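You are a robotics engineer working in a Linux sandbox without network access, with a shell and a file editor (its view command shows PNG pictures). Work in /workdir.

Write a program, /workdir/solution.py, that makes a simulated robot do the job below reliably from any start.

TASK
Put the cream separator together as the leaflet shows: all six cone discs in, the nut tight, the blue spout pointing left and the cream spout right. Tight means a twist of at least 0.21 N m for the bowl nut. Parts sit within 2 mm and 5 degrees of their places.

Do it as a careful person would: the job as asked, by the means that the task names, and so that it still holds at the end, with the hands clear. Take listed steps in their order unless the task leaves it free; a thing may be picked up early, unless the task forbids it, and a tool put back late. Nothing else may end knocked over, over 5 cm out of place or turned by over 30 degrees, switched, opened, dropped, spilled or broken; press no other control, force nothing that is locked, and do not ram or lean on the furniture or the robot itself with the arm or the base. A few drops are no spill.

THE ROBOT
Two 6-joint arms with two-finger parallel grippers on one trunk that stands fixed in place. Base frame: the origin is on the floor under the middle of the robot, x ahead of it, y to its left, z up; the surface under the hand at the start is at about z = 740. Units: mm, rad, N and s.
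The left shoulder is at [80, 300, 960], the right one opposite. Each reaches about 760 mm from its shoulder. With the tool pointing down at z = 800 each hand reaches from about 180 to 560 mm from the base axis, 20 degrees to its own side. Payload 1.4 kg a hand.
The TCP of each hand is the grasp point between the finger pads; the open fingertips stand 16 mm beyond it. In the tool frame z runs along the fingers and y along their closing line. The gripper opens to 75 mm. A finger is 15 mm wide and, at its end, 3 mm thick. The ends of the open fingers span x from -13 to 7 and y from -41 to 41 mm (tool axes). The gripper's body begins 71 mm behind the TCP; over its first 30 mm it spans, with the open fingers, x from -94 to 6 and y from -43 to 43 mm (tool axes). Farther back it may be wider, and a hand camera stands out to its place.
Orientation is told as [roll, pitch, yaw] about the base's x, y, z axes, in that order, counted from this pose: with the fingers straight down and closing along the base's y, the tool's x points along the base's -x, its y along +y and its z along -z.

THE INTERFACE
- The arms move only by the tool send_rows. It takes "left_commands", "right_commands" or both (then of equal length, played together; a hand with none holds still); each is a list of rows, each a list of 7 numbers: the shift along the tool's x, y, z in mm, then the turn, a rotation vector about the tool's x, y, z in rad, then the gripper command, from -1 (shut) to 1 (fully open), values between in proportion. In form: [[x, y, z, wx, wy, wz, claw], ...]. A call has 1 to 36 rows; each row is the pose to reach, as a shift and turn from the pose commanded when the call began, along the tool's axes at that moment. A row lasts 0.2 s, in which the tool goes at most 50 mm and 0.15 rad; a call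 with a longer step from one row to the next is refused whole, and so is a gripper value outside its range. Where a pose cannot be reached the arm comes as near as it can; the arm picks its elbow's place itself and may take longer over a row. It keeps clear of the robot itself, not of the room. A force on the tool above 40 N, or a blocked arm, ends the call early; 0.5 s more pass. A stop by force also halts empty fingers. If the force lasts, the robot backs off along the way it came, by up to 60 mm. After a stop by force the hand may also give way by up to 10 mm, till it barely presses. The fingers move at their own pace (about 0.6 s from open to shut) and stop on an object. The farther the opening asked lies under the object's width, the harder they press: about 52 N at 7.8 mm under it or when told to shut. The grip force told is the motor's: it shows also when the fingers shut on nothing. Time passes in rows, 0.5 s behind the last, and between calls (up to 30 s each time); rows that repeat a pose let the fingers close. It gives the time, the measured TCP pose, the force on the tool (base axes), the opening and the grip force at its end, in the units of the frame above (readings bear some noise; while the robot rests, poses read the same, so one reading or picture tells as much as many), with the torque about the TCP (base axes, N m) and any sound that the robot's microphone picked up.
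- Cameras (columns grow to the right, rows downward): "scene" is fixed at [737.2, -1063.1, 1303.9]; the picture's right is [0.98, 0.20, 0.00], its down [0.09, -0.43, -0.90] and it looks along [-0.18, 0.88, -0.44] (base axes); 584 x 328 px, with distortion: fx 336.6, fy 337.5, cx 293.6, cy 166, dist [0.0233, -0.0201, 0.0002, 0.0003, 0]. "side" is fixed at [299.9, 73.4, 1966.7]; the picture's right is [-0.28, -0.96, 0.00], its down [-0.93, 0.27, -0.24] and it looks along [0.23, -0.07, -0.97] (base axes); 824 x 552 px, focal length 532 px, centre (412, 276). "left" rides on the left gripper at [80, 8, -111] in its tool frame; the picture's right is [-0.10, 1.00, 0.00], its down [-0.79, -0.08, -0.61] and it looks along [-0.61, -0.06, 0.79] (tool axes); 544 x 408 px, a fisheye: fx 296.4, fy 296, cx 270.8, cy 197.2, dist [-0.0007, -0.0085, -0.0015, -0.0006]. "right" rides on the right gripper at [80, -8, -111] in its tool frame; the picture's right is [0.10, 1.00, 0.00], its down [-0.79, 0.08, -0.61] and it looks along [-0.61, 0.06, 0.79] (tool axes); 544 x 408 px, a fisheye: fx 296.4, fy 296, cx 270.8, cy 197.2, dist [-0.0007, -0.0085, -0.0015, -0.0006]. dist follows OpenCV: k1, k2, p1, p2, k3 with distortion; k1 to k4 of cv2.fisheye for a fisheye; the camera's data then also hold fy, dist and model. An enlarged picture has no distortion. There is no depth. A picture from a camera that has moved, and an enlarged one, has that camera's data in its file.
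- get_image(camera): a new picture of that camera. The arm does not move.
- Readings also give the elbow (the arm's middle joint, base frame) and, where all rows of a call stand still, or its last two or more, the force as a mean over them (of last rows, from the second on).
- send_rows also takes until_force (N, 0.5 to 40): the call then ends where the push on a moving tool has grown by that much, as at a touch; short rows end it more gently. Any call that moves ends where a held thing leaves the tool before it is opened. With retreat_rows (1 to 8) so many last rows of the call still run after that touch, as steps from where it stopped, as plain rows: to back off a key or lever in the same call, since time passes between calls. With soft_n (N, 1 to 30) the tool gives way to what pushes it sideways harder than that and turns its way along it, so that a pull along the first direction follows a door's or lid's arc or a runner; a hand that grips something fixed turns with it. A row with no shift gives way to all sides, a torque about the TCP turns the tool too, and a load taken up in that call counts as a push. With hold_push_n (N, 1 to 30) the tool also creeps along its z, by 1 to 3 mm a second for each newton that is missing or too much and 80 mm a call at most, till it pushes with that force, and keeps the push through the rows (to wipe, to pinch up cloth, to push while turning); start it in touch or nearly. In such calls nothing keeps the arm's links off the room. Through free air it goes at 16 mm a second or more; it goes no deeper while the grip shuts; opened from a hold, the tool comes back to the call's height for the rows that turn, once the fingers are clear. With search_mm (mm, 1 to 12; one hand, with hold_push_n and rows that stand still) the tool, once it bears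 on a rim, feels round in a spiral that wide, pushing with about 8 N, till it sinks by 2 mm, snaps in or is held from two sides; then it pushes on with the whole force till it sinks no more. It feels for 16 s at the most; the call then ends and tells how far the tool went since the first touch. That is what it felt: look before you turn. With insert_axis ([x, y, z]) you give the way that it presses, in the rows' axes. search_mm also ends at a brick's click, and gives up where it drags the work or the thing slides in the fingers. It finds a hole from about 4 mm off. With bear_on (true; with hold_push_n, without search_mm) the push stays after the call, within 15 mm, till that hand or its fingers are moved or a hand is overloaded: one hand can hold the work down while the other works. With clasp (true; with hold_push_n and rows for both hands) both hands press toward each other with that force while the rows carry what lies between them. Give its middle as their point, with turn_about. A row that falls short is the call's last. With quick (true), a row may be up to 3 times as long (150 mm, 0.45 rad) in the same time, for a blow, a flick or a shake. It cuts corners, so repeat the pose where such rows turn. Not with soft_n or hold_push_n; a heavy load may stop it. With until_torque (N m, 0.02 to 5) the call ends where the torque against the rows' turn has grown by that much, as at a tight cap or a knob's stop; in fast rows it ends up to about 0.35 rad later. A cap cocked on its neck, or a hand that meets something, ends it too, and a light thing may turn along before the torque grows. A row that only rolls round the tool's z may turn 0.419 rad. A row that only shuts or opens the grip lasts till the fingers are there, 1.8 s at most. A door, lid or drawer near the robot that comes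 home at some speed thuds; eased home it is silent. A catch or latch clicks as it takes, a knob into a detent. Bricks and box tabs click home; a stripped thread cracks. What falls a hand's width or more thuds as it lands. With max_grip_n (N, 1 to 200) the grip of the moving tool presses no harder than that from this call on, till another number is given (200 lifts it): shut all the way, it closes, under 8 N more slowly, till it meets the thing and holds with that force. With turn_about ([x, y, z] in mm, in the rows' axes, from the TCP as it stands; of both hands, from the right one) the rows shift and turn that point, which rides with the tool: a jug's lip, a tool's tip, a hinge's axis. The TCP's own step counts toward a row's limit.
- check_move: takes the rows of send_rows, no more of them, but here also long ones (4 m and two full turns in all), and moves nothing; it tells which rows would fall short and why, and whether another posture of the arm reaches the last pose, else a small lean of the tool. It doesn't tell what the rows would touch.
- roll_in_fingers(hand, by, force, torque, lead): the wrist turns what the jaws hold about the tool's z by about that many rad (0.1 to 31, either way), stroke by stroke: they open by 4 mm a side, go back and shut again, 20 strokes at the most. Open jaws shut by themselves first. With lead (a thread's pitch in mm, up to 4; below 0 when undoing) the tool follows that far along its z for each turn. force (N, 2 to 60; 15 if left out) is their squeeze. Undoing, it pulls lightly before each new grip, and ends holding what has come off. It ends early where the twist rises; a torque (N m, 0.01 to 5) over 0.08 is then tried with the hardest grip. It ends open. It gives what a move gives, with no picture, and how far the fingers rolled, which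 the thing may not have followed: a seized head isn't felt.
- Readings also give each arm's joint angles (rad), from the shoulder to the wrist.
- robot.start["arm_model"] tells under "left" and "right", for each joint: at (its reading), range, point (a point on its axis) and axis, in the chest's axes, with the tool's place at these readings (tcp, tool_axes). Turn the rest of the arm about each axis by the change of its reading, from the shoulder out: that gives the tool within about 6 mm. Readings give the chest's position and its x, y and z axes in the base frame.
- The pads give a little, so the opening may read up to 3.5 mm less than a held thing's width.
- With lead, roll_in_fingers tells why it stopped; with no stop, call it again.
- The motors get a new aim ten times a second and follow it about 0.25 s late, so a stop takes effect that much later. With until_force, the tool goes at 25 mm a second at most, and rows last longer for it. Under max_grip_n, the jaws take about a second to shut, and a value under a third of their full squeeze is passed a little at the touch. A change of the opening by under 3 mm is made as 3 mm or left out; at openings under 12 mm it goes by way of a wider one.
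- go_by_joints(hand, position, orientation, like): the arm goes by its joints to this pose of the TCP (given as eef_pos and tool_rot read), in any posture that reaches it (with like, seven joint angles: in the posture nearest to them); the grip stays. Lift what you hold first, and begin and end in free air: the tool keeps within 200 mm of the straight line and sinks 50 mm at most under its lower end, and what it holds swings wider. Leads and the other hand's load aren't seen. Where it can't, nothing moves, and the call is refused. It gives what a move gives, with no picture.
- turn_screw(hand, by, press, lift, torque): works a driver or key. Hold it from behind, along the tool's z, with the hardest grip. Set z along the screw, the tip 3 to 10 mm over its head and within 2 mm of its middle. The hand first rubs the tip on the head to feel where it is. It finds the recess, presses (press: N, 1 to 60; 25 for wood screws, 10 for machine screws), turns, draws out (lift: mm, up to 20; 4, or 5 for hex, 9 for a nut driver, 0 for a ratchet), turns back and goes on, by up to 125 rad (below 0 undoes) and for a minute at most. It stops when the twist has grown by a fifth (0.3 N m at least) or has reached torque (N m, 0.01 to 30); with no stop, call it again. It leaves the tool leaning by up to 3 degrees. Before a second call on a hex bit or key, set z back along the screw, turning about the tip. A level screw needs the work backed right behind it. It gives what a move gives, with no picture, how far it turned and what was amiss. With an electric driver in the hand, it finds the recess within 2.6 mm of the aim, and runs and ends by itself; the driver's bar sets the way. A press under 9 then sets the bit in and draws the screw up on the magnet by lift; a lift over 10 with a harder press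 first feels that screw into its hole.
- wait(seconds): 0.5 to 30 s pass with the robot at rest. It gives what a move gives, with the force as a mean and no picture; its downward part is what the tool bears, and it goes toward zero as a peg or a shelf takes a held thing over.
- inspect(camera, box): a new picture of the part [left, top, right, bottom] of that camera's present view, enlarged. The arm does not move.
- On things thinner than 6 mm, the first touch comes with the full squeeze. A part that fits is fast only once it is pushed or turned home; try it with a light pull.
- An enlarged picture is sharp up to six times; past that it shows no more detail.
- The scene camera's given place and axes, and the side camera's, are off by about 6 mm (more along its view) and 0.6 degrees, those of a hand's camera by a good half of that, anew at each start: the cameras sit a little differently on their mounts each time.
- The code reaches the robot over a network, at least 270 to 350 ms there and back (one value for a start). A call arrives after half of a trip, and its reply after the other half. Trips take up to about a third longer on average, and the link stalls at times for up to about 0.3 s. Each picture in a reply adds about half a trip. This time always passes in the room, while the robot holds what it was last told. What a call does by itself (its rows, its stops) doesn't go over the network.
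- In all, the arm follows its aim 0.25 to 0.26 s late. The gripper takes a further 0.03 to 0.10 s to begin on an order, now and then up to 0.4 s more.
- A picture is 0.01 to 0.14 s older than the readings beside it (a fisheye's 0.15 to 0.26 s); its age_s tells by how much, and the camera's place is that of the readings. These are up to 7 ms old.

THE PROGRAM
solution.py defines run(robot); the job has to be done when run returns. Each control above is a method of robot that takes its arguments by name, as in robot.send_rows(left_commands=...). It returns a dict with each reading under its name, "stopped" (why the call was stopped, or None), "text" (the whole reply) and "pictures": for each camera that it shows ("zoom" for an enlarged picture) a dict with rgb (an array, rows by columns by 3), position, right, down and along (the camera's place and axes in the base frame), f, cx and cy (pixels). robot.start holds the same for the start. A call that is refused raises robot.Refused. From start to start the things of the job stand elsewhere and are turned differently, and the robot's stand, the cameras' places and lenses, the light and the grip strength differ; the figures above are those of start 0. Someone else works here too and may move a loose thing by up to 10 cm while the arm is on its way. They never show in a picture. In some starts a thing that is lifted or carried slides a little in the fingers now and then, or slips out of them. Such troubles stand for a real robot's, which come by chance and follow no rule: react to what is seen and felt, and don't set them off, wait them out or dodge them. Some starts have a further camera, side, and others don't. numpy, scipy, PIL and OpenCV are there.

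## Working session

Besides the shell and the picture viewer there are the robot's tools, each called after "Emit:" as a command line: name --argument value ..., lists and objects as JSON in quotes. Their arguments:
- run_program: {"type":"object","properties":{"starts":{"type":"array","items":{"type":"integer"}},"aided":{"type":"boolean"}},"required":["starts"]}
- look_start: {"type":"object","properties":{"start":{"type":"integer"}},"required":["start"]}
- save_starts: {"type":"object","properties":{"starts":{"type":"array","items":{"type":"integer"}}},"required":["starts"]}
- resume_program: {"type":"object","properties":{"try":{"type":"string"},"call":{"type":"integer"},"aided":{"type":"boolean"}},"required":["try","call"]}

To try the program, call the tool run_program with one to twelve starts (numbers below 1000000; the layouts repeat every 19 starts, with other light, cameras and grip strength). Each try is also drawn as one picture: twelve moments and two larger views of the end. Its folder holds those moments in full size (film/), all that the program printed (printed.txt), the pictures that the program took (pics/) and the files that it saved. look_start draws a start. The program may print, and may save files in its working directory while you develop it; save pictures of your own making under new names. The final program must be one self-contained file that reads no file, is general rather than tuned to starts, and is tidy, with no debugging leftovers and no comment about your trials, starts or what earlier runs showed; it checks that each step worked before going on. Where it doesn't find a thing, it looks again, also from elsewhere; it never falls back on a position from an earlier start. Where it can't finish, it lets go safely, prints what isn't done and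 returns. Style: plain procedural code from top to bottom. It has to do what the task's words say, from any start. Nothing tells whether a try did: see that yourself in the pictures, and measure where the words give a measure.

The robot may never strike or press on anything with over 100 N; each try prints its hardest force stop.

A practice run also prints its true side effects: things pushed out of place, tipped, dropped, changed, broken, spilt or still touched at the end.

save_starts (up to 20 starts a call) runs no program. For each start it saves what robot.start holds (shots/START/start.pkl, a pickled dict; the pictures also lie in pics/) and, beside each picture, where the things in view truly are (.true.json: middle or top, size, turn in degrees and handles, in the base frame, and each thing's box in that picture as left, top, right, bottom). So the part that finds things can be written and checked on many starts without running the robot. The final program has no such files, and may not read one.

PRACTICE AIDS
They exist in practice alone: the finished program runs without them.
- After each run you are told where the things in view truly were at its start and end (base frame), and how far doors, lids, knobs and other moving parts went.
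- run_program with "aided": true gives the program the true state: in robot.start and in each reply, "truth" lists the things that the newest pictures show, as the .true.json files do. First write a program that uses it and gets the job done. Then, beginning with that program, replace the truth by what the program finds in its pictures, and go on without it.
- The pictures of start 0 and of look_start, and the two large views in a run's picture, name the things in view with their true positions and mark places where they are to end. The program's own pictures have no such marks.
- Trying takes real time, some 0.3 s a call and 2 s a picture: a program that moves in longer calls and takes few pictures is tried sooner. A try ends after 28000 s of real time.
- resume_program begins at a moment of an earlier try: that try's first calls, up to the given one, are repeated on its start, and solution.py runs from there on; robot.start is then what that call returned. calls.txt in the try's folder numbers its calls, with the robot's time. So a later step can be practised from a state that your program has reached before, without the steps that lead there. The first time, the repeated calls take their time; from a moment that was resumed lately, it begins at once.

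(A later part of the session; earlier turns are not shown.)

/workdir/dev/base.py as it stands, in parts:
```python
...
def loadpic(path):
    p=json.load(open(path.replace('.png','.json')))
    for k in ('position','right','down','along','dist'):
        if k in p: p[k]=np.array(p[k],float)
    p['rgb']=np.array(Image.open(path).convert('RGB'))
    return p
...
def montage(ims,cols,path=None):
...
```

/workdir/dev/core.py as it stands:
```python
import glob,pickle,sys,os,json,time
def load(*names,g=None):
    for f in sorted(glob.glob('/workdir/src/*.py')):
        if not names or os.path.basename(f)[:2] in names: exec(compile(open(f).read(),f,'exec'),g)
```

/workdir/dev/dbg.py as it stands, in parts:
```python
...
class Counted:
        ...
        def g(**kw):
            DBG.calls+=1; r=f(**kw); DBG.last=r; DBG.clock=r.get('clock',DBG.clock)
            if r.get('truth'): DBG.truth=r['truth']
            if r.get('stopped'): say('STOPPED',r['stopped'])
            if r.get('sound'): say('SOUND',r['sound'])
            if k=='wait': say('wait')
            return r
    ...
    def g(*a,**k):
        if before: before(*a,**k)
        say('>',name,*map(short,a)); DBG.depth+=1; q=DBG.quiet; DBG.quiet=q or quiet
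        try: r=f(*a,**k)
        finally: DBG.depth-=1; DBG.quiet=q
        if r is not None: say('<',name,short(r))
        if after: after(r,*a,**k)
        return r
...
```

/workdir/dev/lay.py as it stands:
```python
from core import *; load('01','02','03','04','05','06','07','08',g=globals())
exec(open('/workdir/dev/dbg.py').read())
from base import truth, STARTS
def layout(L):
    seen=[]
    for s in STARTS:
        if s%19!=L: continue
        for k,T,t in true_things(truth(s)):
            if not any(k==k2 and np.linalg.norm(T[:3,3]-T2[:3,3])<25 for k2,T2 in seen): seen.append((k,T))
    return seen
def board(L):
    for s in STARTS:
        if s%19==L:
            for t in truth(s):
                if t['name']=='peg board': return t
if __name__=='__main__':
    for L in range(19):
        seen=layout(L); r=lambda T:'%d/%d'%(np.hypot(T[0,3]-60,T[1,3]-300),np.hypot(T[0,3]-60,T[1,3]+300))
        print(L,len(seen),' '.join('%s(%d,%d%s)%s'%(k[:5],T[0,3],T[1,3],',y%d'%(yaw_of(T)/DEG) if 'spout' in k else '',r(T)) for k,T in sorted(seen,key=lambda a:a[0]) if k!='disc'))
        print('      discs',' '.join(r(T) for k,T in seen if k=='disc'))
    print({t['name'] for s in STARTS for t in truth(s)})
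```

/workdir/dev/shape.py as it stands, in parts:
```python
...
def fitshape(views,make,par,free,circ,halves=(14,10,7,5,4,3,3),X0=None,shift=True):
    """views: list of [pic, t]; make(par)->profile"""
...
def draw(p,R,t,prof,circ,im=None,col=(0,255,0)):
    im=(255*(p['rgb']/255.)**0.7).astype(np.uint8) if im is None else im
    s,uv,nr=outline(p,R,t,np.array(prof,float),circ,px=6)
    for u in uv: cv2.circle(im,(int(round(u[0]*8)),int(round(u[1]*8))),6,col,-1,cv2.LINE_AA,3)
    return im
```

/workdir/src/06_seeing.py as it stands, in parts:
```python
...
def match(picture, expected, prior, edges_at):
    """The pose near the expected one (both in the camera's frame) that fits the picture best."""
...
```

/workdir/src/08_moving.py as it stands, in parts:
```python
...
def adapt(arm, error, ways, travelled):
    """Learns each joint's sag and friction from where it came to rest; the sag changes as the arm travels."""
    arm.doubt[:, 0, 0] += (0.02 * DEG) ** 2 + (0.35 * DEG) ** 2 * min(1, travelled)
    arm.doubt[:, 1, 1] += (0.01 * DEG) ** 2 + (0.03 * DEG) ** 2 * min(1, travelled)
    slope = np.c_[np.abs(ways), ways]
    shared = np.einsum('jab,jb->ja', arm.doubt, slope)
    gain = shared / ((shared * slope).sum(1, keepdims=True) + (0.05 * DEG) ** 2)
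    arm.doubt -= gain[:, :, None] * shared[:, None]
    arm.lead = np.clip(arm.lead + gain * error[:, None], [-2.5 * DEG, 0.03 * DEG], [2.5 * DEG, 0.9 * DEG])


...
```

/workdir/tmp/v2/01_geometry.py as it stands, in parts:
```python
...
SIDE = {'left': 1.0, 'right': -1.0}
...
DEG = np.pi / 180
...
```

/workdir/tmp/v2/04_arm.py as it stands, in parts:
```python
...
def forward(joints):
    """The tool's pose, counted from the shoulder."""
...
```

```bash
cd /workdir; cat > dev/mv4.py <<'E'
import glob,pickle,numpy as np,itertools
exec(open('/workdir/src/01_geometry.py').read()); exec(open('/workdir/src/04_arm.py').read())
DB=np.array([0.15,0.38,0.29,0.28,0.22,0.21])*DEG
logs=[pickle.load(open(f,'rb')) for f in sorted(glob.glob('/workdir/runs/030_*/moves.pkl'))]
for L in logs:
    for m in L:
        T=forward(m['got']); m['J']=np.array([(forward(m['got']+1e-4*e)[:3,3]-T[:3,3])/1e-4 for e in np.eye(6)]).T
def replay(noise,q0,q1,f0,fq,clip):
    E=[]
    for L in logs:
        for hand in SIDE:
            lead=np.c_[np.zeros(6),DB]; P=np.tile(np.diag([0.3*DEG,f0*DEG])**2,(6,1,1))
            for m in L:
                if m['hand']!=hand or not m['free']: continue
                w=m['ways']; s=np.c_[abs(w),w]; need=(m['lead']*s).sum(1)+(m['reached']-m['got'])*abs(w)
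                tr=np.linalg.norm(m['reached']-m['start'])
                e=need-(lead*s).sum(1)
                if abs(need).max()<2*DEG: E.append((tr,*(m['J']@e),*(e/DEG)))
                P[:,0,0]+=(q0*DEG)**2+(q1*DEG)**2*min(1,tr); P[:,1,1]+=(fq*DEG)**2*(0.1+min(1,tr))
                sh=np.einsum('jab,jb->ja',P,s); g=sh/((sh*s).sum(1,keepdims=True)+(np.array(noise)*DEG*np.ones(6))[:,None]**2)
                P-=g[:,:,None]*sh[:,None]; lead=lead+g*np.clip(e,-clip*DEG,clip*DEG)[:,None]
    E=np.array(E); out=[]
    for a,b in((0,0.02),(0.02,0.1),(0.1,9)):
        k=(E[:,0]>=a)&(E[:,0]<b); l=np.hypot(E[k,1],E[k,2]); out.append('lat %.2f/%.2f z %.2f/%.2f'%(np.median(l),np.percentile(l,85),np.median(abs(E[k,3])),np.percentile(abs(E[k,3]),85)))
    return ' | '.join(out)
for a in [(.05,.02,.35,.12,.03,9),(.1,.02,.35,.12,.03,9),(.2,.02,.35,.12,.03,9),(.3,.02,.35,.12,.03,9),(.2,.02,.35,.001,0,9),(.2,.02,.35,.05,.01,9),(.2,.02,.2,.05,.01,9),(.2,.02,.2,.05,.01,.5),(.2,.05,.2,.05,.01,.5),(.2,.01,.1,.05,.01,.5),(.1,.02,.2,.05,.01,.5),(100,.02,.2,.05,.01,.5)]: print(a,replay(*a))
E
python dev/mv4.py
```

```text
(0.05, 0.02, 0.35, 0.12, 0.03, 9) lat 0.84/1.59 z 1.36/3.34 | lat 0.94/1.78 z 1.61/3.50 | lat 1.21/2.49 z 1.53/3.77
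(0.1, 0.02, 0.35, 0.12, 0.03, 9) lat 0.84/1.60 z 1.35/3.55 | lat 0.88/1.69 z 1.40/3.25 | lat 1.15/2.30 z 1.45/3.38
(0.2, 0.02, 0.35, 0.12, 0.03, 9) lat 0.85/1.68 z 1.32/3.71 | lat 0.84/1.65 z 1.37/3.22 | lat 1.11/2.22 z 1.33/3.30
(0.3, 0.02, 0.35, 0.12, 0.03, 9) lat 0.87/1.73 z 1.33/3.73 | lat 0.85/1.57 z 1.37/3.09 | lat 1.08/2.15 z 1.28/3.26
(0.2, 0.02, 0.35, 0.001, 0, 9) lat 1.00/1.96 z 1.59/4.10 | lat 0.92/1.78 z 1.46/3.41 | lat 1.19/2.37 z 1.28/3.26
(0.2, 0.02, 0.35, 0.05, 0.01, 9) lat 0.86/1.69 z 1.31/3.71 | lat 0.84/1.65 z 1.31/2.98 | lat 1.09/2.18 z 1.27/3.18
(0.2, 0.02, 0.2, 0.05, 0.01, 9) lat 0.87/1.74 z 1.35/3.75 | lat 0.85/1.58 z 1.36/2.90 | lat 1.08/2.18 z 1.21/3.18
(0.2, 0.02, 0.2, 0.05, 0.01, 0.5) lat 0.91/1.87 z 1.37/3.91 | lat 0.86/1.75 z 1.44/3.18 | lat 1.08/2.25 z 1.29/3.28
(0.2, 0.05, 0.2, 0.05, 0.01, 0.5) lat 0.91/1.81 z 1.37/3.59 | lat 0.87/1.72 z 1.42/3.11 | lat 1.10/2.31 z 1.31/3.39
(0.2, 0.01, 0.1, 0.05, 0.01, 0.5) lat 0.99/1.99 z 1.35/3.85 | lat 0.87/1.73 z 1.53/3.19 | lat 1.07/2.09 z 1.25/3.22
(0.1, 0.02, 0.2, 0.05, 0.01, 0.5) lat 0.89/1.77 z 1.38/3.64 | lat 0.86/1.72 z 1.48/3.33 | lat 1.11/2.35 z 1.32/3.45
(100, 0.02, 0.2, 0.05, 0.01, 0.5) lat 1.56/3.37 z 2.06/5.40 | lat 1.27/2.90 z 1.61/4.13 | lat 1.18/2.38 z 1.29/3.31
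```

```bash
cd /workdir; cat dev/canfit.py; cat dev/show.py; grep -h "float" runs/030_start4[126]/trace.txt | grep -v "TRUTH" | cut -c1-150 | head -60
```

```text
from shape import *
np.set_printoptions(precision=2,suppress=True)
V=[('6/pics/528_zoom',(658,-453,778)),('6/pics/535_zoom',(592,-95.3,982.3)),('6/pics/524_zoom',(656,-450,741)),('0/pics/507_zoom',(704,-503,743.4)),('0/pics/511_zoom',(706.3,-504,779.8)),('0/pics/514_zoom',(594.7,-106,981)),('0/pics/516_zoom',(594.8,-102.6,985))]
views=[(loadpic('/workdir/runs/028_start'+f+'.png'),t) for f,t in V]
def make(q): return [(0,0),(q['rf'],0),(q['rf'],q['hf']),(q['rm'],q['zm']),(q['rs'],q['zs']),(q['rw'],84),(88,86),(q['ri'],86),(q['rs']-3,q['zs']+1),(30,9),(0,9)]
par=dict(rf=31,hf=7,rm=65,zm=23,rs=81.1,zs=42.4,rw=86,ri=83)
C=[1,3,4,6,7]
par,poses,e=fitshape(views,make,par,[],C,halves=(24,16,12,8),shift=False)
views=[(p,t) for (p,_),(R,t) in zip(views,poses)]
par,poses,e=fitshape(views,make,par,['rf','hf','rm','zm','rs','zs','rw','ri'],C,halves=(12,9,7,5,4,3,3),shift=False)
print({k:round(float(v),2) for k,v in par.items()},e)
for (R,t),(f,t0) in zip(poses,V): print(f,t-t0,R[:2,2]*57.3)
ims=[draw(p,R,t,make(par),C)[::-1,::-1] for (p,_),(R,t) in zip(views,poses)]
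rs=lambda im:cv2.resize(im,(460,460),interpolation=cv2.INTER_CUBIC)
montage([rs(ims[2]),rs(ims[4][90:330,30:270]),rs(ims[4][90:330,230:470]),rs(ims[3]),rs(ims[6][150:330,200:380]),rs(ims[0])],3,'/workdir/tmp/a.png')
import sys,cv2,numpy as np,glob
sys.path.insert(0,'/workdir/dev')
from base import montage
d=sorted(glob.glob('/workdir/runs/'+sys.argv[1]+'*'))[0]; size=int(sys.argv[2]); ims=[]
for a in sys.argv[3:]:
    f=f'{d}/see_{int(a):03d}.jpg' if a.isdigit() else f'{d}/snap_{a}.jpg' if '.' not in a else f'{d}/{a}'
    im=cv2.imread(f)[...,::-1]; k=size/max(im.shape[:2]); ims.append(cv2.resize(im,None,fx=k,fy=k,interpolation=cv2.INTER_AREA))
montage(ims,min(len(ims),1400//size),'/workdir/tmp/a.png')
[437] > make_ready float
[437]   PLAN float right tilt 42 head -10 cost 2.6 spot None slack 251
[664] CHECKPOINT float clock 1586
[664] > fit float
[664]   > make_ready float
[664]     PLAN float right tilt 42 head -10 cost 2.6 spot None slack 253
[664]   > take right float <[-4.  1. 29.] y170>
[667]     see#398 r w float fit 0.80 OK at [ 462.6 -381.3  740. ] axis [-0.7  0.1] inno [-0.1  0.7  2.2]
[669]     see#399 r z float fit 0.61 OK at [ 462.5 -381.5  740.4] axis [-0.6  0.1] inno [-0.4  0.6 -0. ]
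[676]     see#400 r z float fit 0.49 OK at [ 463.7 -381.7  780.7] axis [-1.   0.3] inno [1.1 0.1 1.2]
[676]   > set_on right float
[679]     see#401 r z float fit 0.64 OK at [594.    2.1 985.9] axis [-5.7 -2.4] inno [ 0.  -0.1  0.4]
[680]     see#405 l z float fit 0.72 OK at [595.5  -3.1 984.5] axis [-6.5 -2. ] inno [-2.6 -0.9  4.8]
[684]     lined float [ -0.9   0.4 243. ] axis [-5.8 -3.5]
[690]     LETGO float [  1.    0.6 200.4] axis [-3.  -1.8]
[695]   see#406 r z float fit 0.61 OK at [600.9   6.4 933.7] axis [-2.5 -2.2] inno [-0.2 -2.5 11.2]
[696]   see#410 l z float fit 0.00 NO at [596.9   5.7 936.6] axis [-2.5 -2.2] inno [0. 0. 0.]
[696]   SITS float 1.33 [  1.2   2.4 197.9] lean 1.2 yaw 44.5
[696]   > make_ready float
[696]     PLAN float left tilt 47 head -15 cost 5.3 spot None slack 30
[696]   > take left float <[-2.  4. 28.] y120>
[699]     see#411 l w float fit 0.79 OK at [598.6   0.2 935.2] axis [-1.9  0.8] inno [-3.7 -2.4  6. ]
[701]     see#412 l z float fit 0.56 OK at [600.2   0.5 935.6] axis [-1.8  0.3] inno [1.6 0.4 3.4]
[709]     see#413 l z float fit 0.55 OK at [588.6   7.3 988.2] axis [-1.4  0.7] inno [-0.   1.8 -4.4]
[709]   > set_on left float
[711]     see#414 l z float fit 0.64 OK at [590.1   2.9 986. ] axis [ 0.5 -0.6] inno [ 0.2  0.9 -3.5]
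[712]     see#418 r z float fit 0.60 OK at [589.8   3.9 985.6] axis [-0.6 -1.3] inno [1.9 0.3 0.1]
[717]     see#419 l z float fit 0.64 OK at [594.1   2.7 981.5] axis [0.7 0.1] inno [-0.1 -0.1  0.7]
[718]     see#423 r z float fit 0.59 OK at [597.2   9.9 980.5] axis [0.6 0.9] inno [ 4.1 -0.8  6.7]
[721]     lined float [ -0.3  -0.1 245. ] axis [0. 0.]
[727]     LETGO float [  0.9  -0.6 199.6] axis [-0.4  0.3]
[732]   see#424 l z float fit 0.68 OK at [600.4  -3.5 933. ] axis [-2.2 -1.3] inno [-1.9 -3.3 11.4]
[733]   see#428 r z float fit 0.00 NO at [598.5  -0.1 936.7] axis [-2.3 -1.3] inno [0. 0. 0.]
[733]   SITS float 1.66 [  3.1  -1.3 197.9] lean 1.0 yaw 27.4
[733]   > make_ready float
[733]     PLAN float left tilt 47 head -13 cost 4.4 spot None slack 24
[733]   > take left float <[-3.  3. 28.] y140>
[735]     see#429 l w float fit 0.80 OK at [601.1  -2.6 934.1] axis [-2.2 -0.2] inno [-2.7 -3.8  6.2]
[737]     see#430 l z float fit 0.61 OK at [602.2  -1.9 934.8] axis [-2.  -0.5] inno [2.  0.4 3.1]
[743]     see#431 l z float fit 0.57 OK at [577.1  12.4 985.5] axis [-0.6  0.5] inno [ 0.7  2.8 -7.2]
[743]   > set_on left float
[745]     see#432 l z float fit 0.61 OK at [590.4   3.9 987.5] axis [-1.2  1. ] inno [ 0.2  1.  -3.9]
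[746]     see#436 r z float fit 0.55 OK at [591.6   6.4 987.4] axis [-1.2  1.4] inno [3.4 0.3 1.5]
[751]     see#437 l z float fit 0.67 OK at [593.8   1.9 977.9] axis [-1.2  0.8] inno [-0.1 -0.1  0.9]
[752]     see#441 r z float fit 0.65 OK at [597.    6.2 976.9] axis [-2.3  0.4] inno [ 2.3 -0.9  3. ]
[756]     lined float [  0.5  -0.7 243.4] axis [-1.9  3.3]
[761]     LETGO float [  1.3  -0.9 199.9] axis [-0.4  0.1]
[766]   see#442 l z float fit 0.78 OK at [600.6  -3.4 932.3] axis [-2.5 -0.3] inno [-1.6 -4.1 11.7]
[767]   see#446 r z float fit 0.00 NO at [598.2  -0.3 936.2] axis [-2.5 -0.3] inno [0. 0. 0.]
[767]   SITS float 1.12 [  2.   -1.  197.9] lean 0.9 yaw -17.7
[767]   > make_ready float
[767]     PLAN float left tilt 47 head -28 cost 4.8 spot None slack 33
[767]   > take left float <[-4.  1. 28.] y170>
[771]     see#447 l w float fit 0.78 OK at [597.9  -0.4 936. ] axis [-2.  1.] inno [-0.5 -2.1  3.2]
[773]     see#448 l z float fit 0.73 OK at [599.7  -1.  936.2] axis [-2.4  1.1] inno [1.2 0.7 3.5]
[778]     see#449 l z float fit 0.60 OK at [595.4   1.1 991.7] axis [-0.8  1.3] inno [-1.   2.6 -6.6]
[778]   > set_on left float
[780]     see#450 l z float fit 0.62 OK at [589.4   4.2 983.6] axis [-0.4  0.3] inno [ 0.2  0.7 -1.9]
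[781]     see#454 r z float fit 0.60 OK at [588.1   5.4 983.9] axis [-0.2  0.8] inno [ 1.7  1.  -0.4]
[785]     see#455 l z float fit 0.64 OK at [594.4   1.3 984. ] axis [-0.9  0.2] inno [-0.2 -0.1 -0.1]
```

```bash
cd /workdir; cat dev/shape.py | head -60; ls runs/030_start41/pics | awk -F_ '$1>=667 && $1<=700' | grep png | tr '\n' ' '; grep -h '"float"' -A14 shots/41/pics/000_scene.true.json | tr -d ' \n' | cut -c1-400
```

```text
import sys; sys.path.insert(0,'/workdir/dev')
from base import *; from kin import *
from scipy.optimize import least_squares
def hidden(P,eye,prof):
    """P (n,3) and eye in the part's frame: which points does the turned profile hide?"""
    d=eye-P; r0,z0=prof[:,0],prof[:,1]; r1,z1=np.roll(r0,-1),np.roll(z0,-1)
    out=np.zeros(len(P),bool); dd=d[:,0]**2+d[:,1]**2; pd=P[:,0]*d[:,0]+P[:,1]*d[:,1]; pp=P[:,0]**2+P[:,1]**2
    with np.errstate(all='ignore'):
        for a0,b0,a1,b1 in zip(r0,z0,r1,z1):
            if a0<=0 and a1<=0: continue
            if abs(b1-b0)<0.05:
                s=(b0-P[:,2])/d[:,2]; rr=pp+2*s*pd+s*s*dd
                out|=(s>0)&(s<1)&(rr>min(a0,a1)**2)&(rr<max(a0,a1)**2)
            else:
                k=(a1-a0)/(b1-b0); u=a0+k*(P[:,2]-b0); v=k*d[:,2]
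                A=dd-v*v; B=pd-u*v; root=np.sqrt(B*B-A*(pp-u*u))
                for s in ((-B-root)/A,(-B+root)/A):
                    z=P[:,2]+s*d[:,2]; out|=(s>0)&(s<1)&(z>min(b0,b1))&(z<max(b0,b1))
    return out
def samples(prof,circles,eye,step):
    n=len(prof); seg=np.roll(prof,-1,0)-prof; L=np.linalg.norm(seg,axis=1)+1e-9; N=np.c_[seg[:,1],-seg[:,0]]/L[:,None]
    out=[]
    for i in circles:
        m=max(12,int(2*np.pi*prof[i,0]/step)); a=np.arange(m)*2*np.pi/m; b=N[i]+N[i-1]; b/=np.linalg.norm(b)
        out.append(np.c_[np.full(m,i),np.zeros(m),a,np.zeros(m),np.tile(b,(m,1))])
    e=np.hypot(eye[0],eye[1]); a0=np.arctan2(eye[1],eye[0])
    for i in range(n):
        if N[i,0]<0.2 or prof[i,0]<=0 or L[i]<2: continue
        c=(N[i]@prof[i]-N[i,1]*eye[2])/(N[i,0]*e)
        if abs(c)>=0.98: continue
        m=max(1,int(L[i]/step)); f=(np.arange(m)+0.5)/m
        for sg in (-1,1): out.append(np.c_[np.full(m,i),f,np.full(m,a0+sg*np.arccos(c)),np.ones(m),np.tile(N[i],(m,1))])
    s=np.vstack(out); P,T=pts(prof,s); off=np.c_[s[:,4]*np.cos(s[:,2]),s[:,4]*np.sin(s[:,2]),s[:,5]]
    return s[~hidden(P+0.1*off,eye,prof)]
def pts(prof,s):
    i=s[:,0].astype(int); seg=np.roll(prof,-1,0)[i]-prof[i]; q=prof[i]+seg*s[:,1:2]; c,n=np.cos(s[:,2]),np.sin(s[:,2])
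    P=np.c_[q[:,0]*c,q[:,0]*n,q[:,1]]; seg=seg/(np.linalg.norm(seg,axis=1,keepdims=True)+1e-9)
    T=np.where(s[:,3:4]>0,np.c_[seg[:,0]*c,seg[:,0]*n,seg[:,1]],np.c_[-n,c,0*c]); return P,T
def prep(p,blur=0.8):
    return cv2.GaussianBlur(np.sqrt(p['rgb'].astype(np.float32)+4),(0,0),blur)
def strips(im,uv,nr,half,along=2):
    d=np.arange(-half-1,half+2,dtype=np.float32); t=np.c_[-nr[:,1],nr[:,0]]; acc=0
    for k in range(-along,along+1):
        q=(uv+k*t)[:,None,:]+d[None,:,None]*nr[:,None,:]
        acc=acc+cv2.remap(im,q[...,0].astype(np.float32),q[...,1].astype(np.float32),cv2.INTER_LINEAR,borderMode=cv2.BORDER_REPLICATE)
    return np.linalg.norm(acc[:,2:]-acc[:,:-2],axis=2)/(2*along+1)
def outline(p,R,t,prof,circ,px=4):
    """R,t: part -> world"""
    eye=(p['position']-t)@R; s=samples(prof,circ,eye,px*np.linalg.norm(eye)/p['f']); P,T=pts(prof,s)
    uv=proj(p,P@R.T+t); tg=proj(p,(P+0.05*T)@R.T+t)-uv; ln=np.linalg.norm(tg,axis=1); nr=np.c_[tg[:,1],-tg[:,0]]/ln[:,None]
    H,W=p['rgb'].shape[:2]; ok=(uv[:,0]>3)&(uv[:,0]<W-4)&(uv[:,1]>3)&(uv[:,1]<H-4)
    return s[ok],uv[ok],nr[ok]
def coarse(p,uv,nr,rng):
    im=prep(p,2.0); gx=cv2.Sobel(im,-1,1,0)/8; gy=cv2.Sobel(im,-1,0,1)/8; H,W=im.shape[:2]
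    sc=0; b=np.round(np.arctan2(nr[:,1],nr[:,0])/np.pi*12).astype(int)%12
    for k in range(12):
        if not (b==k).any(): continue
        c,s=np.cos(k*np.pi/12),np.sin(k*np.pi/12)
        g=np.linalg.norm(gx*c+gy*s,axis=2); o=np.linalg.norm(-gx*s+gy*c,axis=2); g=np.maximum(g-1.5*o,0); g=g/(g+0.08)
        T=np.zeros((H,W),np.float32); q=np.round(uv[b==k]).astype(int); np.add.at(T,(q[:,1],q[:,0]),1)
679_zoom.png 680_zoom.png 683_left.png 685_zoom.png 693_zoom.png 695_zoom.png 696_zoom.png {"time_s":0.0,"things":[{"name":"sealingring","centre":[409.0,363.0,762.0],"size":[72.0,72.0,4.0],"yaw":-86.0,"tilt":0,"foot_top_z":[760.0,764.0],"box":[275,138,293,145]},{"name":"conedisc","centre":[416.0,275.0,769.0],"size":[60.0,60.0,18.0],"yaw":-86.0,"tilt":0,"foot_top_z":[760.0,778.0],"box":[272,145,288,154]},{"name":"conedisc","centre":[422.0,187.0,769.0],"size":[60.0,60.0,18.0],"yaw":-86.0,
```

```bash
cd /workdir; python - <<'E'
import json
print([t for t in json.load(open('shots/41/pics/000_scene.true.json'))['things'] if t['name']=='float'])
E
ls runs/030_start41/pics | grep -c png; python dev/show.py 030_start41 460 399 401 406
```

```text
[{'name': 'float', 'centre': [461.0, -381.0, 752.0], 'size': [58.0, 58.0, 25.0], 'yaw': -82.0, 'tilt': 0, 'foot_top_z': [740.0, 765.0], 'box': [223, 264, 248, 284]}]
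250
```

View /workdir/tmp/a.png

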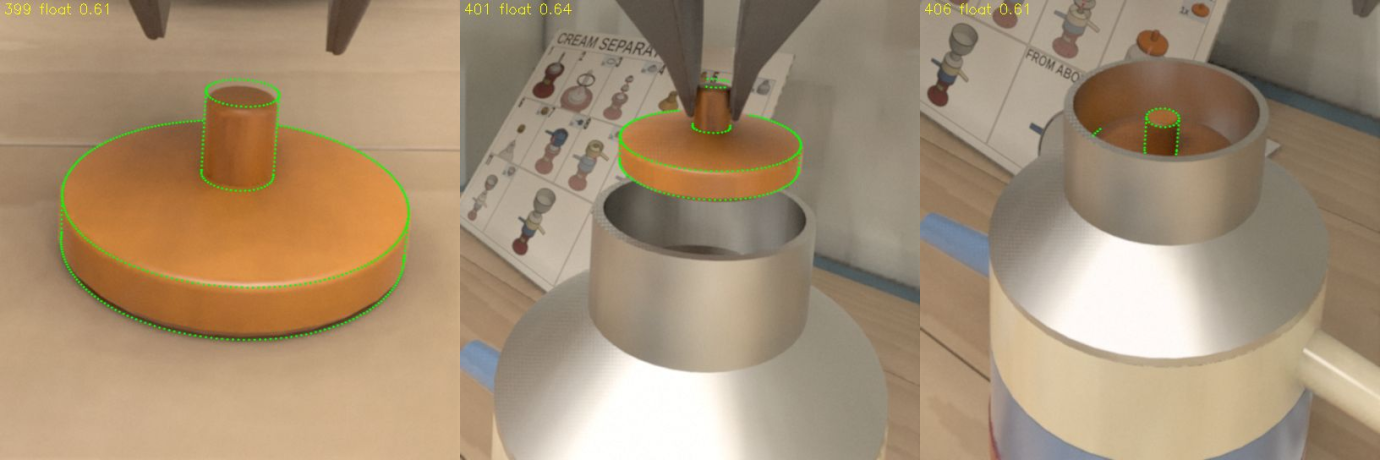

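```bash
cd /workdir/dev; sed -n 60,120p shape.py | cut -c1-220; python - <<'E'
import glob,re,os
for f in sorted(glob.glob('/workdir/runs/0[23][089]_*/trace.txt')):
    d=os.path.dirname(f); out=[]
    for l in open(f):
        m=re.match(r'\[(\d+)\].*see#(\d+) . z float fit (\S+) OK at \[(.*?)\]',l)
        if m and os.path.exists('%s/pics/%03d_zoom.png'%(d,int(m[1]))): out.append((int(m[1]),round(float(m[4].split()[2]))))
    if out: print(d[-11:],out)
E
```

```text
        T=np.zeros((H,W),np.float32); q=np.round(uv[b==k]).astype(int); np.add.at(T,(q[:,1],q[:,0]),1)
        sc=sc+cv2.matchTemplate(np.pad(g,rng).astype(np.float32),T,cv2.TM_CCORR)
    y,x=np.unravel_index(np.argmax(sc),sc.shape); return np.array([x-rng,y-rng],float)
def edges(im,uv,nr,half):
    g=strips(im,uv,nr,half); d=np.arange(-half,half+1)
    pk=np.zeros_like(g,bool); pk[:,1:-1]=(g[:,1:-1]>=g[:,:-2])&(g[:,1:-1]>g[:,2:])
    sc=np.where(pk,g/(g+0.3)*np.exp(-0.5*(d/(half*0.6))**2),0); i=np.clip(np.argmax(sc,1),1,2*half-1); n=np.arange(len(g))
    a,b,c=g[n,i-1],g[n,i],g[n,i+1]; off=d[i]+np.clip(0.5*(a-c)/np.minimum(a-2*b+c,-1e-6),-0.5,0.5)
    return off,np.where(sc[n,i]>0,b*b/(b*b+0.2**2),0)
def fitshape(views,make,par,free,circ,halves=(14,10,7,5,4,3,3),X0=None,shift=True):
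    """views: list of [pic, t]; make(par)->profile"""
    par=dict(par); poses=[]
    for p,t in views:
        R=np.eye(3); t=np.array(t,float)
        if shift:
            s,uv,nr=outline(p,R,t,np.array(make(par),float),circ); d=coarse(p,uv,nr,90); c=proj(p,t)
            r0,r1=ray(p,c),ray(p,c+d); Q=rv(np.cross(r0,r1)); R=Q@R; t=p['position']+Q@(t-p['position'])
        poses.append((R,t))
    ims=[prep(p) for p,_ in views]; par0=dict(par)
    for it,half in enumerate(halves):
        prof=np.array(make(par),float); obs=[]
        for (p,_),im,(R,t) in zip(views,ims,poses):
            s,uv,nr=outline(p,R,t,prof,circ); off,w=edges(im,uv,nr,half); obs.append((s,uv+nr*off[:,None],nr,np.sqrt(w)))
        def un(x):
            q=dict(par); q.update({k:par[k]+x[i] for i,k in enumerate(free)}); o=len(free)
            return q,[(R@rv([x[o+5*i]*0.01,x[o+5*i+1]*0.01,0]),t+x[o+5*i+2:o+5*i+5]) for i,(R,t) in enumerate(poses)]
        def res(x):
            q,ps=un(x); pr=np.array(make(q),float); out=[]
            for (p,_),(R,t),(s,m,nr,w) in zip(views,ps,obs):
                out.append(((proj(p,pts(pr,s)[0]@R.T+t)-m)*nr).sum(1)*w)
            return np.concatenate(out+[[(q[k]-par0[k])*0.1 for k in free],x[len(free):]*0.05])
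        r=least_squares(res,np.zeros(len(free)+5*len(views)),loss='cauchy',f_scale=half/5,max_nfev=15)
        par,poses=un(r.x)
    return par,poses,np.median(np.abs(r.fun))
def draw(p,R,t,prof,circ,im=None,col=(0,255,0)):
    im=(255*(p['rgb']/255.)**0.7).astype(np.uint8) if im is None else im
    s,uv,nr=outline(p,R,t,np.array(prof,float),circ,px=6)
    for u in uv: cv2.circle(im,(int(round(u[0]*8)),int(round(u[1]*8))),6,col,-1,cv2.LINE_AA,3)
    return im
/028_start6 [(376, 783), (450, 935)]
/029_start0 [(502, 936)]
029_start21 [(568, 984), (579, 936), (583, 936)]
029_start26 [(621, 982)]
/029_start6 [(536, 742)]
030_start41 [(679, 986), (680, 984), (695, 934), (712, 986), (778, 992), (803, 937), (812, 991), (834, 932), (839, 935), (847, 983)]
030_start42 [(674, 742), (687, 986), (688, 985), (714, 988), (728, 941)]
030_start46 [(702, 984), (758, 983)]
030_start48 [(514, 782)]
```

```bash
cd /workdir/dev; cat > floatfit.py <<'E'
from shape import *
import re,glob,os
np.set_printoptions(precision=2,suppress=True)
want={'028_start6':[376],'029_start6':[536],'030_start41':[679,680,712,778,812,847],'030_start42':[674,687,688,714],'030_start46':[702,758],'030_start48':[514]}
views=[];tags=[]
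for d,cs in want.items():
    for l in open('/workdir/runs/%s/trace.txt'%d):
        m=re.match(r'\[(\d+)\].*see#(\d+) . z float fit (\S+) OK at \[(.*?)\]',l)
        if m and int(m[1]) in cs: views.append((loadpic('/workdir/runs/%s/pics/%03d_zoom.png'%(d,int(m[1]))),[float(v) for v in m[4].split()])); tags.append((d,m[1]))
def make(q): return [(0,0),(29,0),(29,q['h']),(q['rk'],q['hk']),(q['rk'],q['top']),(0,q['top'])]
par=dict(h=8,rk=6,hk=10.7,top=24.3)
C=[1,2,3,4]
par,poses,e=fitshape(views,make,par,[],C,halves=(14,10,7,5))
views=[(p,t) for (p,_),(R,t) in zip(views,poses)]
par,poses,e=fitshape(views,make,par,['h','rk','hk','top'],C,halves=(12,9,7,5,4,3,3),shift=False)
print({k:round(float(v),2) for k,v in par.items()},e)
ims=[draw(p,R,t,make(par),C)[::-1,::-1] for (p,_),(R,t) in zip(views,poses)]
rs=lambda im:cv2.resize(im,(280,280),interpolation=cv2.INTER_AREA)
montage([rs(i) for i in ims],5,'/workdir/tmp/a.png')
E
python floatfit.py
```

```text
Traceback (most recent call last):
  File "/workdir/dev/floatfit.py", line 13, in <module>
    par,poses,e=fitshape(views,make,par,[],C,halves=(14,10,7,5))
                ~~~~~~~~^^^^^^^^^^^^^^^^^^^^^^^^^^^^^^^^^^^^^^^^
  File "/workdir/dev/shape.py", line 75, in fitshape
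    s,uv,nr=outline(p,R,t,np.array(make(par),float),circ); d=coarse(p,uv,nr,90); c=proj(p,t)
                                                             ~~~~~~^^^^^^^^^^^^
  File "/workdir/dev/shape.py", line 62, in coarse
    y,x=np.unravel_index(np.argmax(sc),sc.shape); return np.array([x-rng,y-rng],float)
                                       ^^^^^^^^
AttributeError: 'int' object has no attribute 'shape'
```

View /workdir/tmp/a.png

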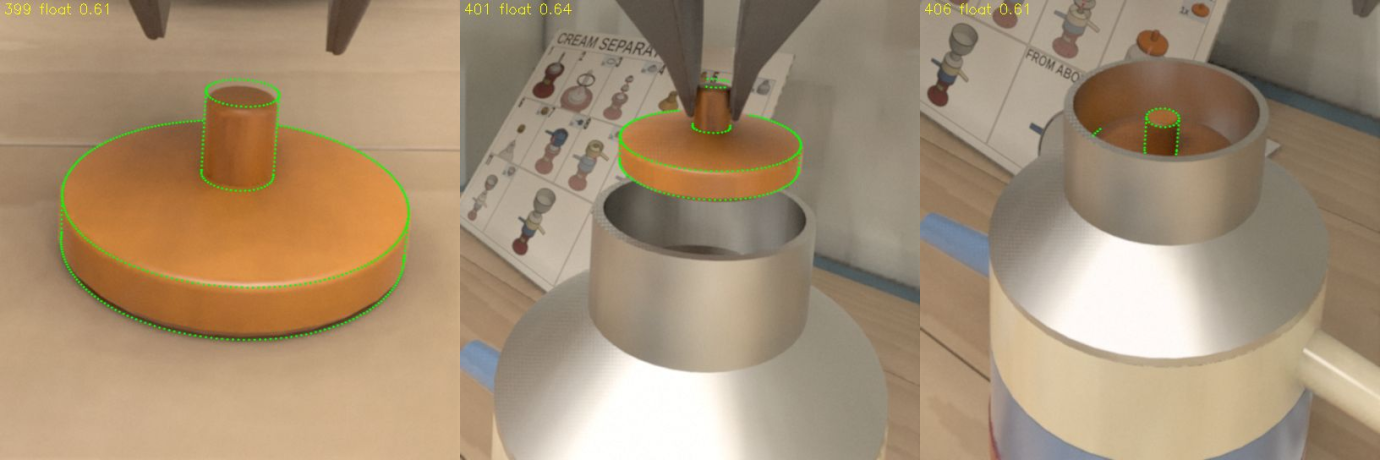

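```bash
cd /workdir; grep -v "see#" runs/030_start39/trace.txt | cut -c1-170 | head -60; ls runs/030_start39/*.pkl; cat dev/y2.py | head -20
```

```text
[0] > first_look
[16]   > find_missing (..,..,..,..)
[16] < first_look True
[16] missing []
[16] CHECKPOINT ring clock 37
[16] > fit ring
[16]   > make_ready ring
[16]     PLAN ring left tilt 50 head 40 cost 8.2 spot None slack 210
[16]   < make_ready {hand=left grip=<[ 17. -30.  12.] y-140> cost=8.2 spot=None}
[16]   > take left ring <[ 17. -30.  12.] y-140>
[24]     gripped l tcp [497.3 270.7 773.2] open 4.2 F [0.2 0.6 0.3] M [ 1. -1.  1.]
[26]   < take True
[26]   > set_on left ring
[26]     route l [(538, 48, 928), (590, -95, 931), (606, -123, 947), (659, -186, 954)] gap 7 (ends 28 17) reach -114.3
[58]     lined ring [-138.4  166.9  149.3] axis [-16.4 -13.7]
[90]     lined ring [-160.1  190.   107.2] axis [-15.2 -15. ]
[92]     lowered True to 124 is 93.4 off [-159.7  189.7] lean 21.9 l tcp [501.3   3.8 843.8] open 4.1 F [ 0.7 -1.8 -0.2] M [ 3. -1.  3.]
[92]     LETGO ring [-159.7  189.7   94. ] axis [-14.9 -15.4]
[95]   < set_on True
[97]   SITS ring 0.00 [ -1.3  -0.8 107.5] lean 0.7 yaw -2.7
[97]   TRUTH  axis [ 644.9 -153.6  848.6]
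[97] < fit True
[97] CHECKPOINT disc 1 clock 422
[97] > fit disc 1
[97]   > make_ready disc 1
[97]     PLAN disc 1 right tilt 45 head 40 cost 0.6 spot None slack 169
[97]   < make_ready {hand=right grip=<[-4. -4.  9.] y-140> cost=0.6 spot=None}
[97]   > take right disc 1 <[-4. -4.  9.] y-140>
[105]     gripped r tcp [450.6  36.4 768.6] open 59.2 F [-1.3  0.   0.7] M [ 0. -1. -3.]
[107]   < take True
[107]   > set_on right disc 1
[114]     lined disc 1 [ -0.4   1.1 203.4] axis [-0.1  0. ]
[120]     lined disc 1 [  0.2   0.4 178.4] axis [ 0.  -0.1]
[122]     wiggled True r tcp [ 637.3 -155.5  913.8] open 59.2 F [ 2.1 -0.6 -0.1] M [-2.  4.  1.]
[123]     lowered True to 162 is 163.3 off [-0.9  0.2] lean 0.3 r tcp [ 639.3 -154.9  911.8] open 59.2 F [2.7 0.2 2. ] M [0. 4. 1.]
[124]     lowered True to 120 is 118.8 off [0.7 0.2] lean 0.3 r tcp [ 640.8 -155.   867.3] open 59.2 F [ 0.   0.2 -0.5] M [-4.  3.  3.]
[124]     LETGO disc 1 [  0.7   0.2 118.8] axis [-0.2  0. ]
[127]   < set_on True
[129]   SITS disc 1 0.00 [ -0.8  -0.6 114.5] lean 0.3 yaw -31.0
[129]   TRUTH disc [ 645. -150.] z854 t0 axis [ 644.5 -153.7  854.7]
[129] < fit True
[129] CHECKPOINT disc 2 clock 506
[129] > fit disc 2
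[129]   > make_ready disc 2
[129]     PLAN disc 2 right tilt 42 head 50 cost 0.6 spot None slack 90
[129]   < make_ready {hand=right grip=<[-3. -4.  9.] y-130> cost=0.6 spot=None}
[129]   > take right disc 2 <[-3. -4.  9.] y-130>
[136]     gripped r tcp [458.2 121.5 768.2] open 58.3 F [1.9 0.6 0. ] M [-4. -1.  1.]
[138]   < take True
[138]   > set_on right disc 2
[151]     lined disc 2 [  0.4   0.1 207.7] axis [-0.3  0.1]
[158]     lined disc 2 [ -0.6   0.3 176.4] axis [ 0.3 -0. ]
[160]     wiggled True r tcp [ 636.7 -156.8  916.2] open 58.3 F [ 2.9 -0.2  0.3] M [ 1.  4. -1.]
[161]     lowered True to 162 is 160.8 off [-0.3  0.7] lean 0.2 r tcp [ 638.3 -155.7  912.2] open 58.3 F [ 3.6  0.2 -0.1] M [1. 5. 3.]
[162]     lowered True to 124 is 124.1 off [0.  0.1] lean 0.1 r tcp [ 638.6 -156.3  875.5] open 58.3 F [2.5 0.4 0.6] M [0. 7. 1.]
[162]     LETGO disc 2 [  0.    0.1 124.1] axis [ 0.1 -0. ]
[165]   < set_on True
[167]   SITS disc 2 0.00 [ -0.7  -0.6 118.8] lean 0.1 yaw -43.4
[167]   TRUTH disc [ 646. -150.] z858 t0 | disc [ 646. -150.] z854 t0 axis [ 644.2 -153.8  858.8]
[167] < fit True
runs/030_start39/moves.pkl
runs/030_start39/world_016.pkl
runs/030_start39/world_097.pkl
runs/030_start39/world_129.pkl
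runs/030_start39/world_167.pkl
runs/030_start39/world_199.pkl
runs/030_start39/world_230.pkl
def run(robot):
    st=pickle.load(open("/workdir/shots/41/start.pkl","rb")); start_belief(Counted(robot,st)); note(robot.wait(seconds=0.5)); h='right'; arm=world.arms[h]; anchor(h)
    move(h,pose([520,-160,1000],tool_axes(55*DEG,18*DEG)))
    q0=backward(shifted(arm.aim,-shoulder(h)))[0]; out=[]; first=None
    seq=[(0,0)]*2+[(2,a) for a in (.2,.4,.6,.8,1,.8,.6,.4,.2,0)]+[(3,a) for a in (.2,.4,.6,.8,.6,.4,.2,0,-.2)]
    for j,a in seq:
        send(h,[shifted(forward(q0+np.eye(6)[j]*a*DEG),shoulder(h))]*2); R=arm.read
        p=robot.inspect(camera=h,box=[212,20,332,140])['pictures']['zoom']; C=camera_pose(p)
        note(robot.wait(seconds=0.5)); R2=arm.read
        g=p['rgb'].astype(np.float32).mean(2)
        if first is None: first=(R,C,g)
        s=cv2.phaseCorrelate(first[2],g,cv2.createHanningWindow(g.shape[::-1],cv2.CV_32F))[0]
        def px(C): return project(p,carry_points(inverse(C),X))
        if len(out)==0: eye=C[:3,3]; d=C[:3,:3]@[(g.shape[1]/2-p['cx'])/p['f'],(g.shape[0]/2-p['cy'])/p['f'],1]; X=eye+d*min((740-eye[2])/d[2],900) if d[2]<0 else eye+d*600; print(X,p['f'],g.shape)
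        M=inverse(first[0])@first[1]
        out.append([difference(R,first[0])[4]/DEG,difference(R2,first[0])[4]/DEG,difference(C,first[1])[4]/DEG,(px(R@M)-px(first[1]))[1],(px(C)-px(first[1]))[1],s[1]])
    for n,r in zip(('read','wait','cam ','pxR ','pxC ','seen'),np.array(out).T): print(n,' '.join('%5.2f'%v if 'r' in n or 'w' in n or 'c' in n else '%5.1f'%v for v in r))
```

```bash
cd /workdir; grep -v "see#" runs/030_start39/trace.txt | awk -F'[][]' '$2>=230' | cut -c1-170 | head -50; grep PLAN runs/030_start39/trace.txt | sed -n 4,5p; python dev/lay.py 2>/dev/null | sed -n '2p;18p' | cut -c1-600
```

```text
[230]   SITS disc 4 0.00 [ -0.6  -0.3 126.3] lean 0.2 yaw -49.6
[230]   TRUTH disc [ 645. -150.] z862 t0 | disc [ 646. -150.] z858 t0 | disc [ 646. -150.] z854 t0 | disc [ 645. -150.] z866 t0 axis [ 644.1 -153.8  866.9]
[230] < fit True
[230] CHECKPOINT disc 5 clock 753
[230] > fit disc 5
[230]   > make_ready disc 5
[230]     PLAN disc 5 left tilt 42 head -0 cost 6.2 spot <[ 460. -200.  740.] y-30> slack 165
[230]     > take left disc 5 <[-5.  0.  9.] y180>
[239]       gripped l tcp [556.  201.7 769.3] open 58.9 F [-0.2  0.1  0.1] M [-1. -3.  0.]
[241]     < take True
[241]     > set_down left disc 5 <[ 460. -200.  740.] y-30>
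[244]       LETGO disc 5 [-184.2  -45.9    9.6] axis [-0.4  0.2]
[247]     PLAN disc 5 right tilt 42 head 0 cost 0.6 spot None slack 260
[247]   < make_ready {hand=right grip=<[-4. -3. 16.] y-140> cost=0.6 spot=None}
[247]   > take right disc 5 <[-4. -3. 16.] y-140>
[256]     gripped r tcp [ 461.4 -196.4  753.9] open 58.9 F [ 0.2 -0.5  1.6] M [0. 3. 2.]
[258]   < take True
[258]   > set_on right disc 5
[259]     STOPPED stopped in row 22 (right hand): the held thing left the tool; the commanded pose is now the measured one
[260]   < set_on False
[260]   > make_ready disc 5
[260]     > find_again disc 5
[274]       > find_missing (..,..,..,..)
[274]     < find_again True
[274]     PLAN disc 5 right tilt 45 head 20 cost 0.8 spot None slack 34
[274]   < make_ready {hand=right grip=<[-5. -2.  9.] y-160> cost=0.8 spot=None}
[274]   > take right disc 5 <[-5. -2.  9.] y-160>
[276]   < take False
[276]   > make_ready disc 5
[276]     > find_again disc 5
[290]       > find_missing (..,..,..,..)
[290]     < find_again True
[290]     PLAN disc 5 NONE
[290]     > draw_near disc 5
[290]       DRAW disc 5 None
[290]     < draw_near False
[290] < fit False
[291] END clock 951.0
[167]     PLAN disc 3 right tilt 48 head 50 cost 0.7 spot None slack 40
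[199]     PLAN disc 4 right tilt 45 head 60 cost 0.7 spot None slack 35
      discs 340/630 366/557 410/488 425/753 429/681 450/614
      discs 353/635 382/564 427/499 434/758 441/690 465/625
```

```bash
cd /workdir; for s in 50 39 41; do grep -B7 "SITS ring" runs/030_start$s/trace.txt | grep -E "see#.*ring|SITS" | cut -c1-130; done
```

```text
[44]   see#12 l z ring fit 0.63 OK at [643.6 -53.5 847.5] axis [-0.8 -0.1] inno [-0.3 -2.2 -5.1]
[45]   see#15 r z ring fit 0.53 OK at [644.7 -53.8 843.2] axis [-0.6 -0.1] inno [-0.1 -0.6  0.4]
[45]   SITS ring inf [ -1.1   0.6 102.6] lean 0.3 yaw -80.0
[96]   see#28 l z ring fit 0.00 NO at [ 644.8 -153.7  848.6] axis [-0.   0.2] inno [0. 0. 0.]
[97]   see#31 r z ring fit 0.70 OK at [ 644.7 -153.5  847.1] axis [1.3 1.2] inno [ 0.2 -1.5 -0.2]
[97]   SITS ring 0.00 [ -1.3  -0.8 107.5] lean 0.7 yaw -2.7
[50]   see#16 l z ring fit 0.70 OK at [595.    2.1 849.1] axis [-0.7  0.3] inno [ 0.7  2.1 -0.7]
[51]   see#19 r z ring fit 0.86 OK at [594.7   0.8 848.8] axis [-0.6 -0.4] inno [-0.8  0.8 -1. ]
[51]   SITS ring 0.00 [  0.2   0.  108.4] lean 0.3 yaw -80.7
```

```bash
cd /workdir; python dev/show.py 030_start50 340 12 15; cp tmp/a.png tmp/b.png; python dev/show.py 030_start39 340 31; cp tmp/a.png tmp/c.png; python dev/show.py 030_start41 340 19; python -c "
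import cv2,numpy as np
I=[cv2.imread('/workdir/tmp/%s.png'%k) for k in 'bca']; h=min(i.shape[0] for i in I); cv2.imwrite('/workdir/tmp/a.png',np.hstack([i[:h] for i in I]))"
```

```text
(no output)
```

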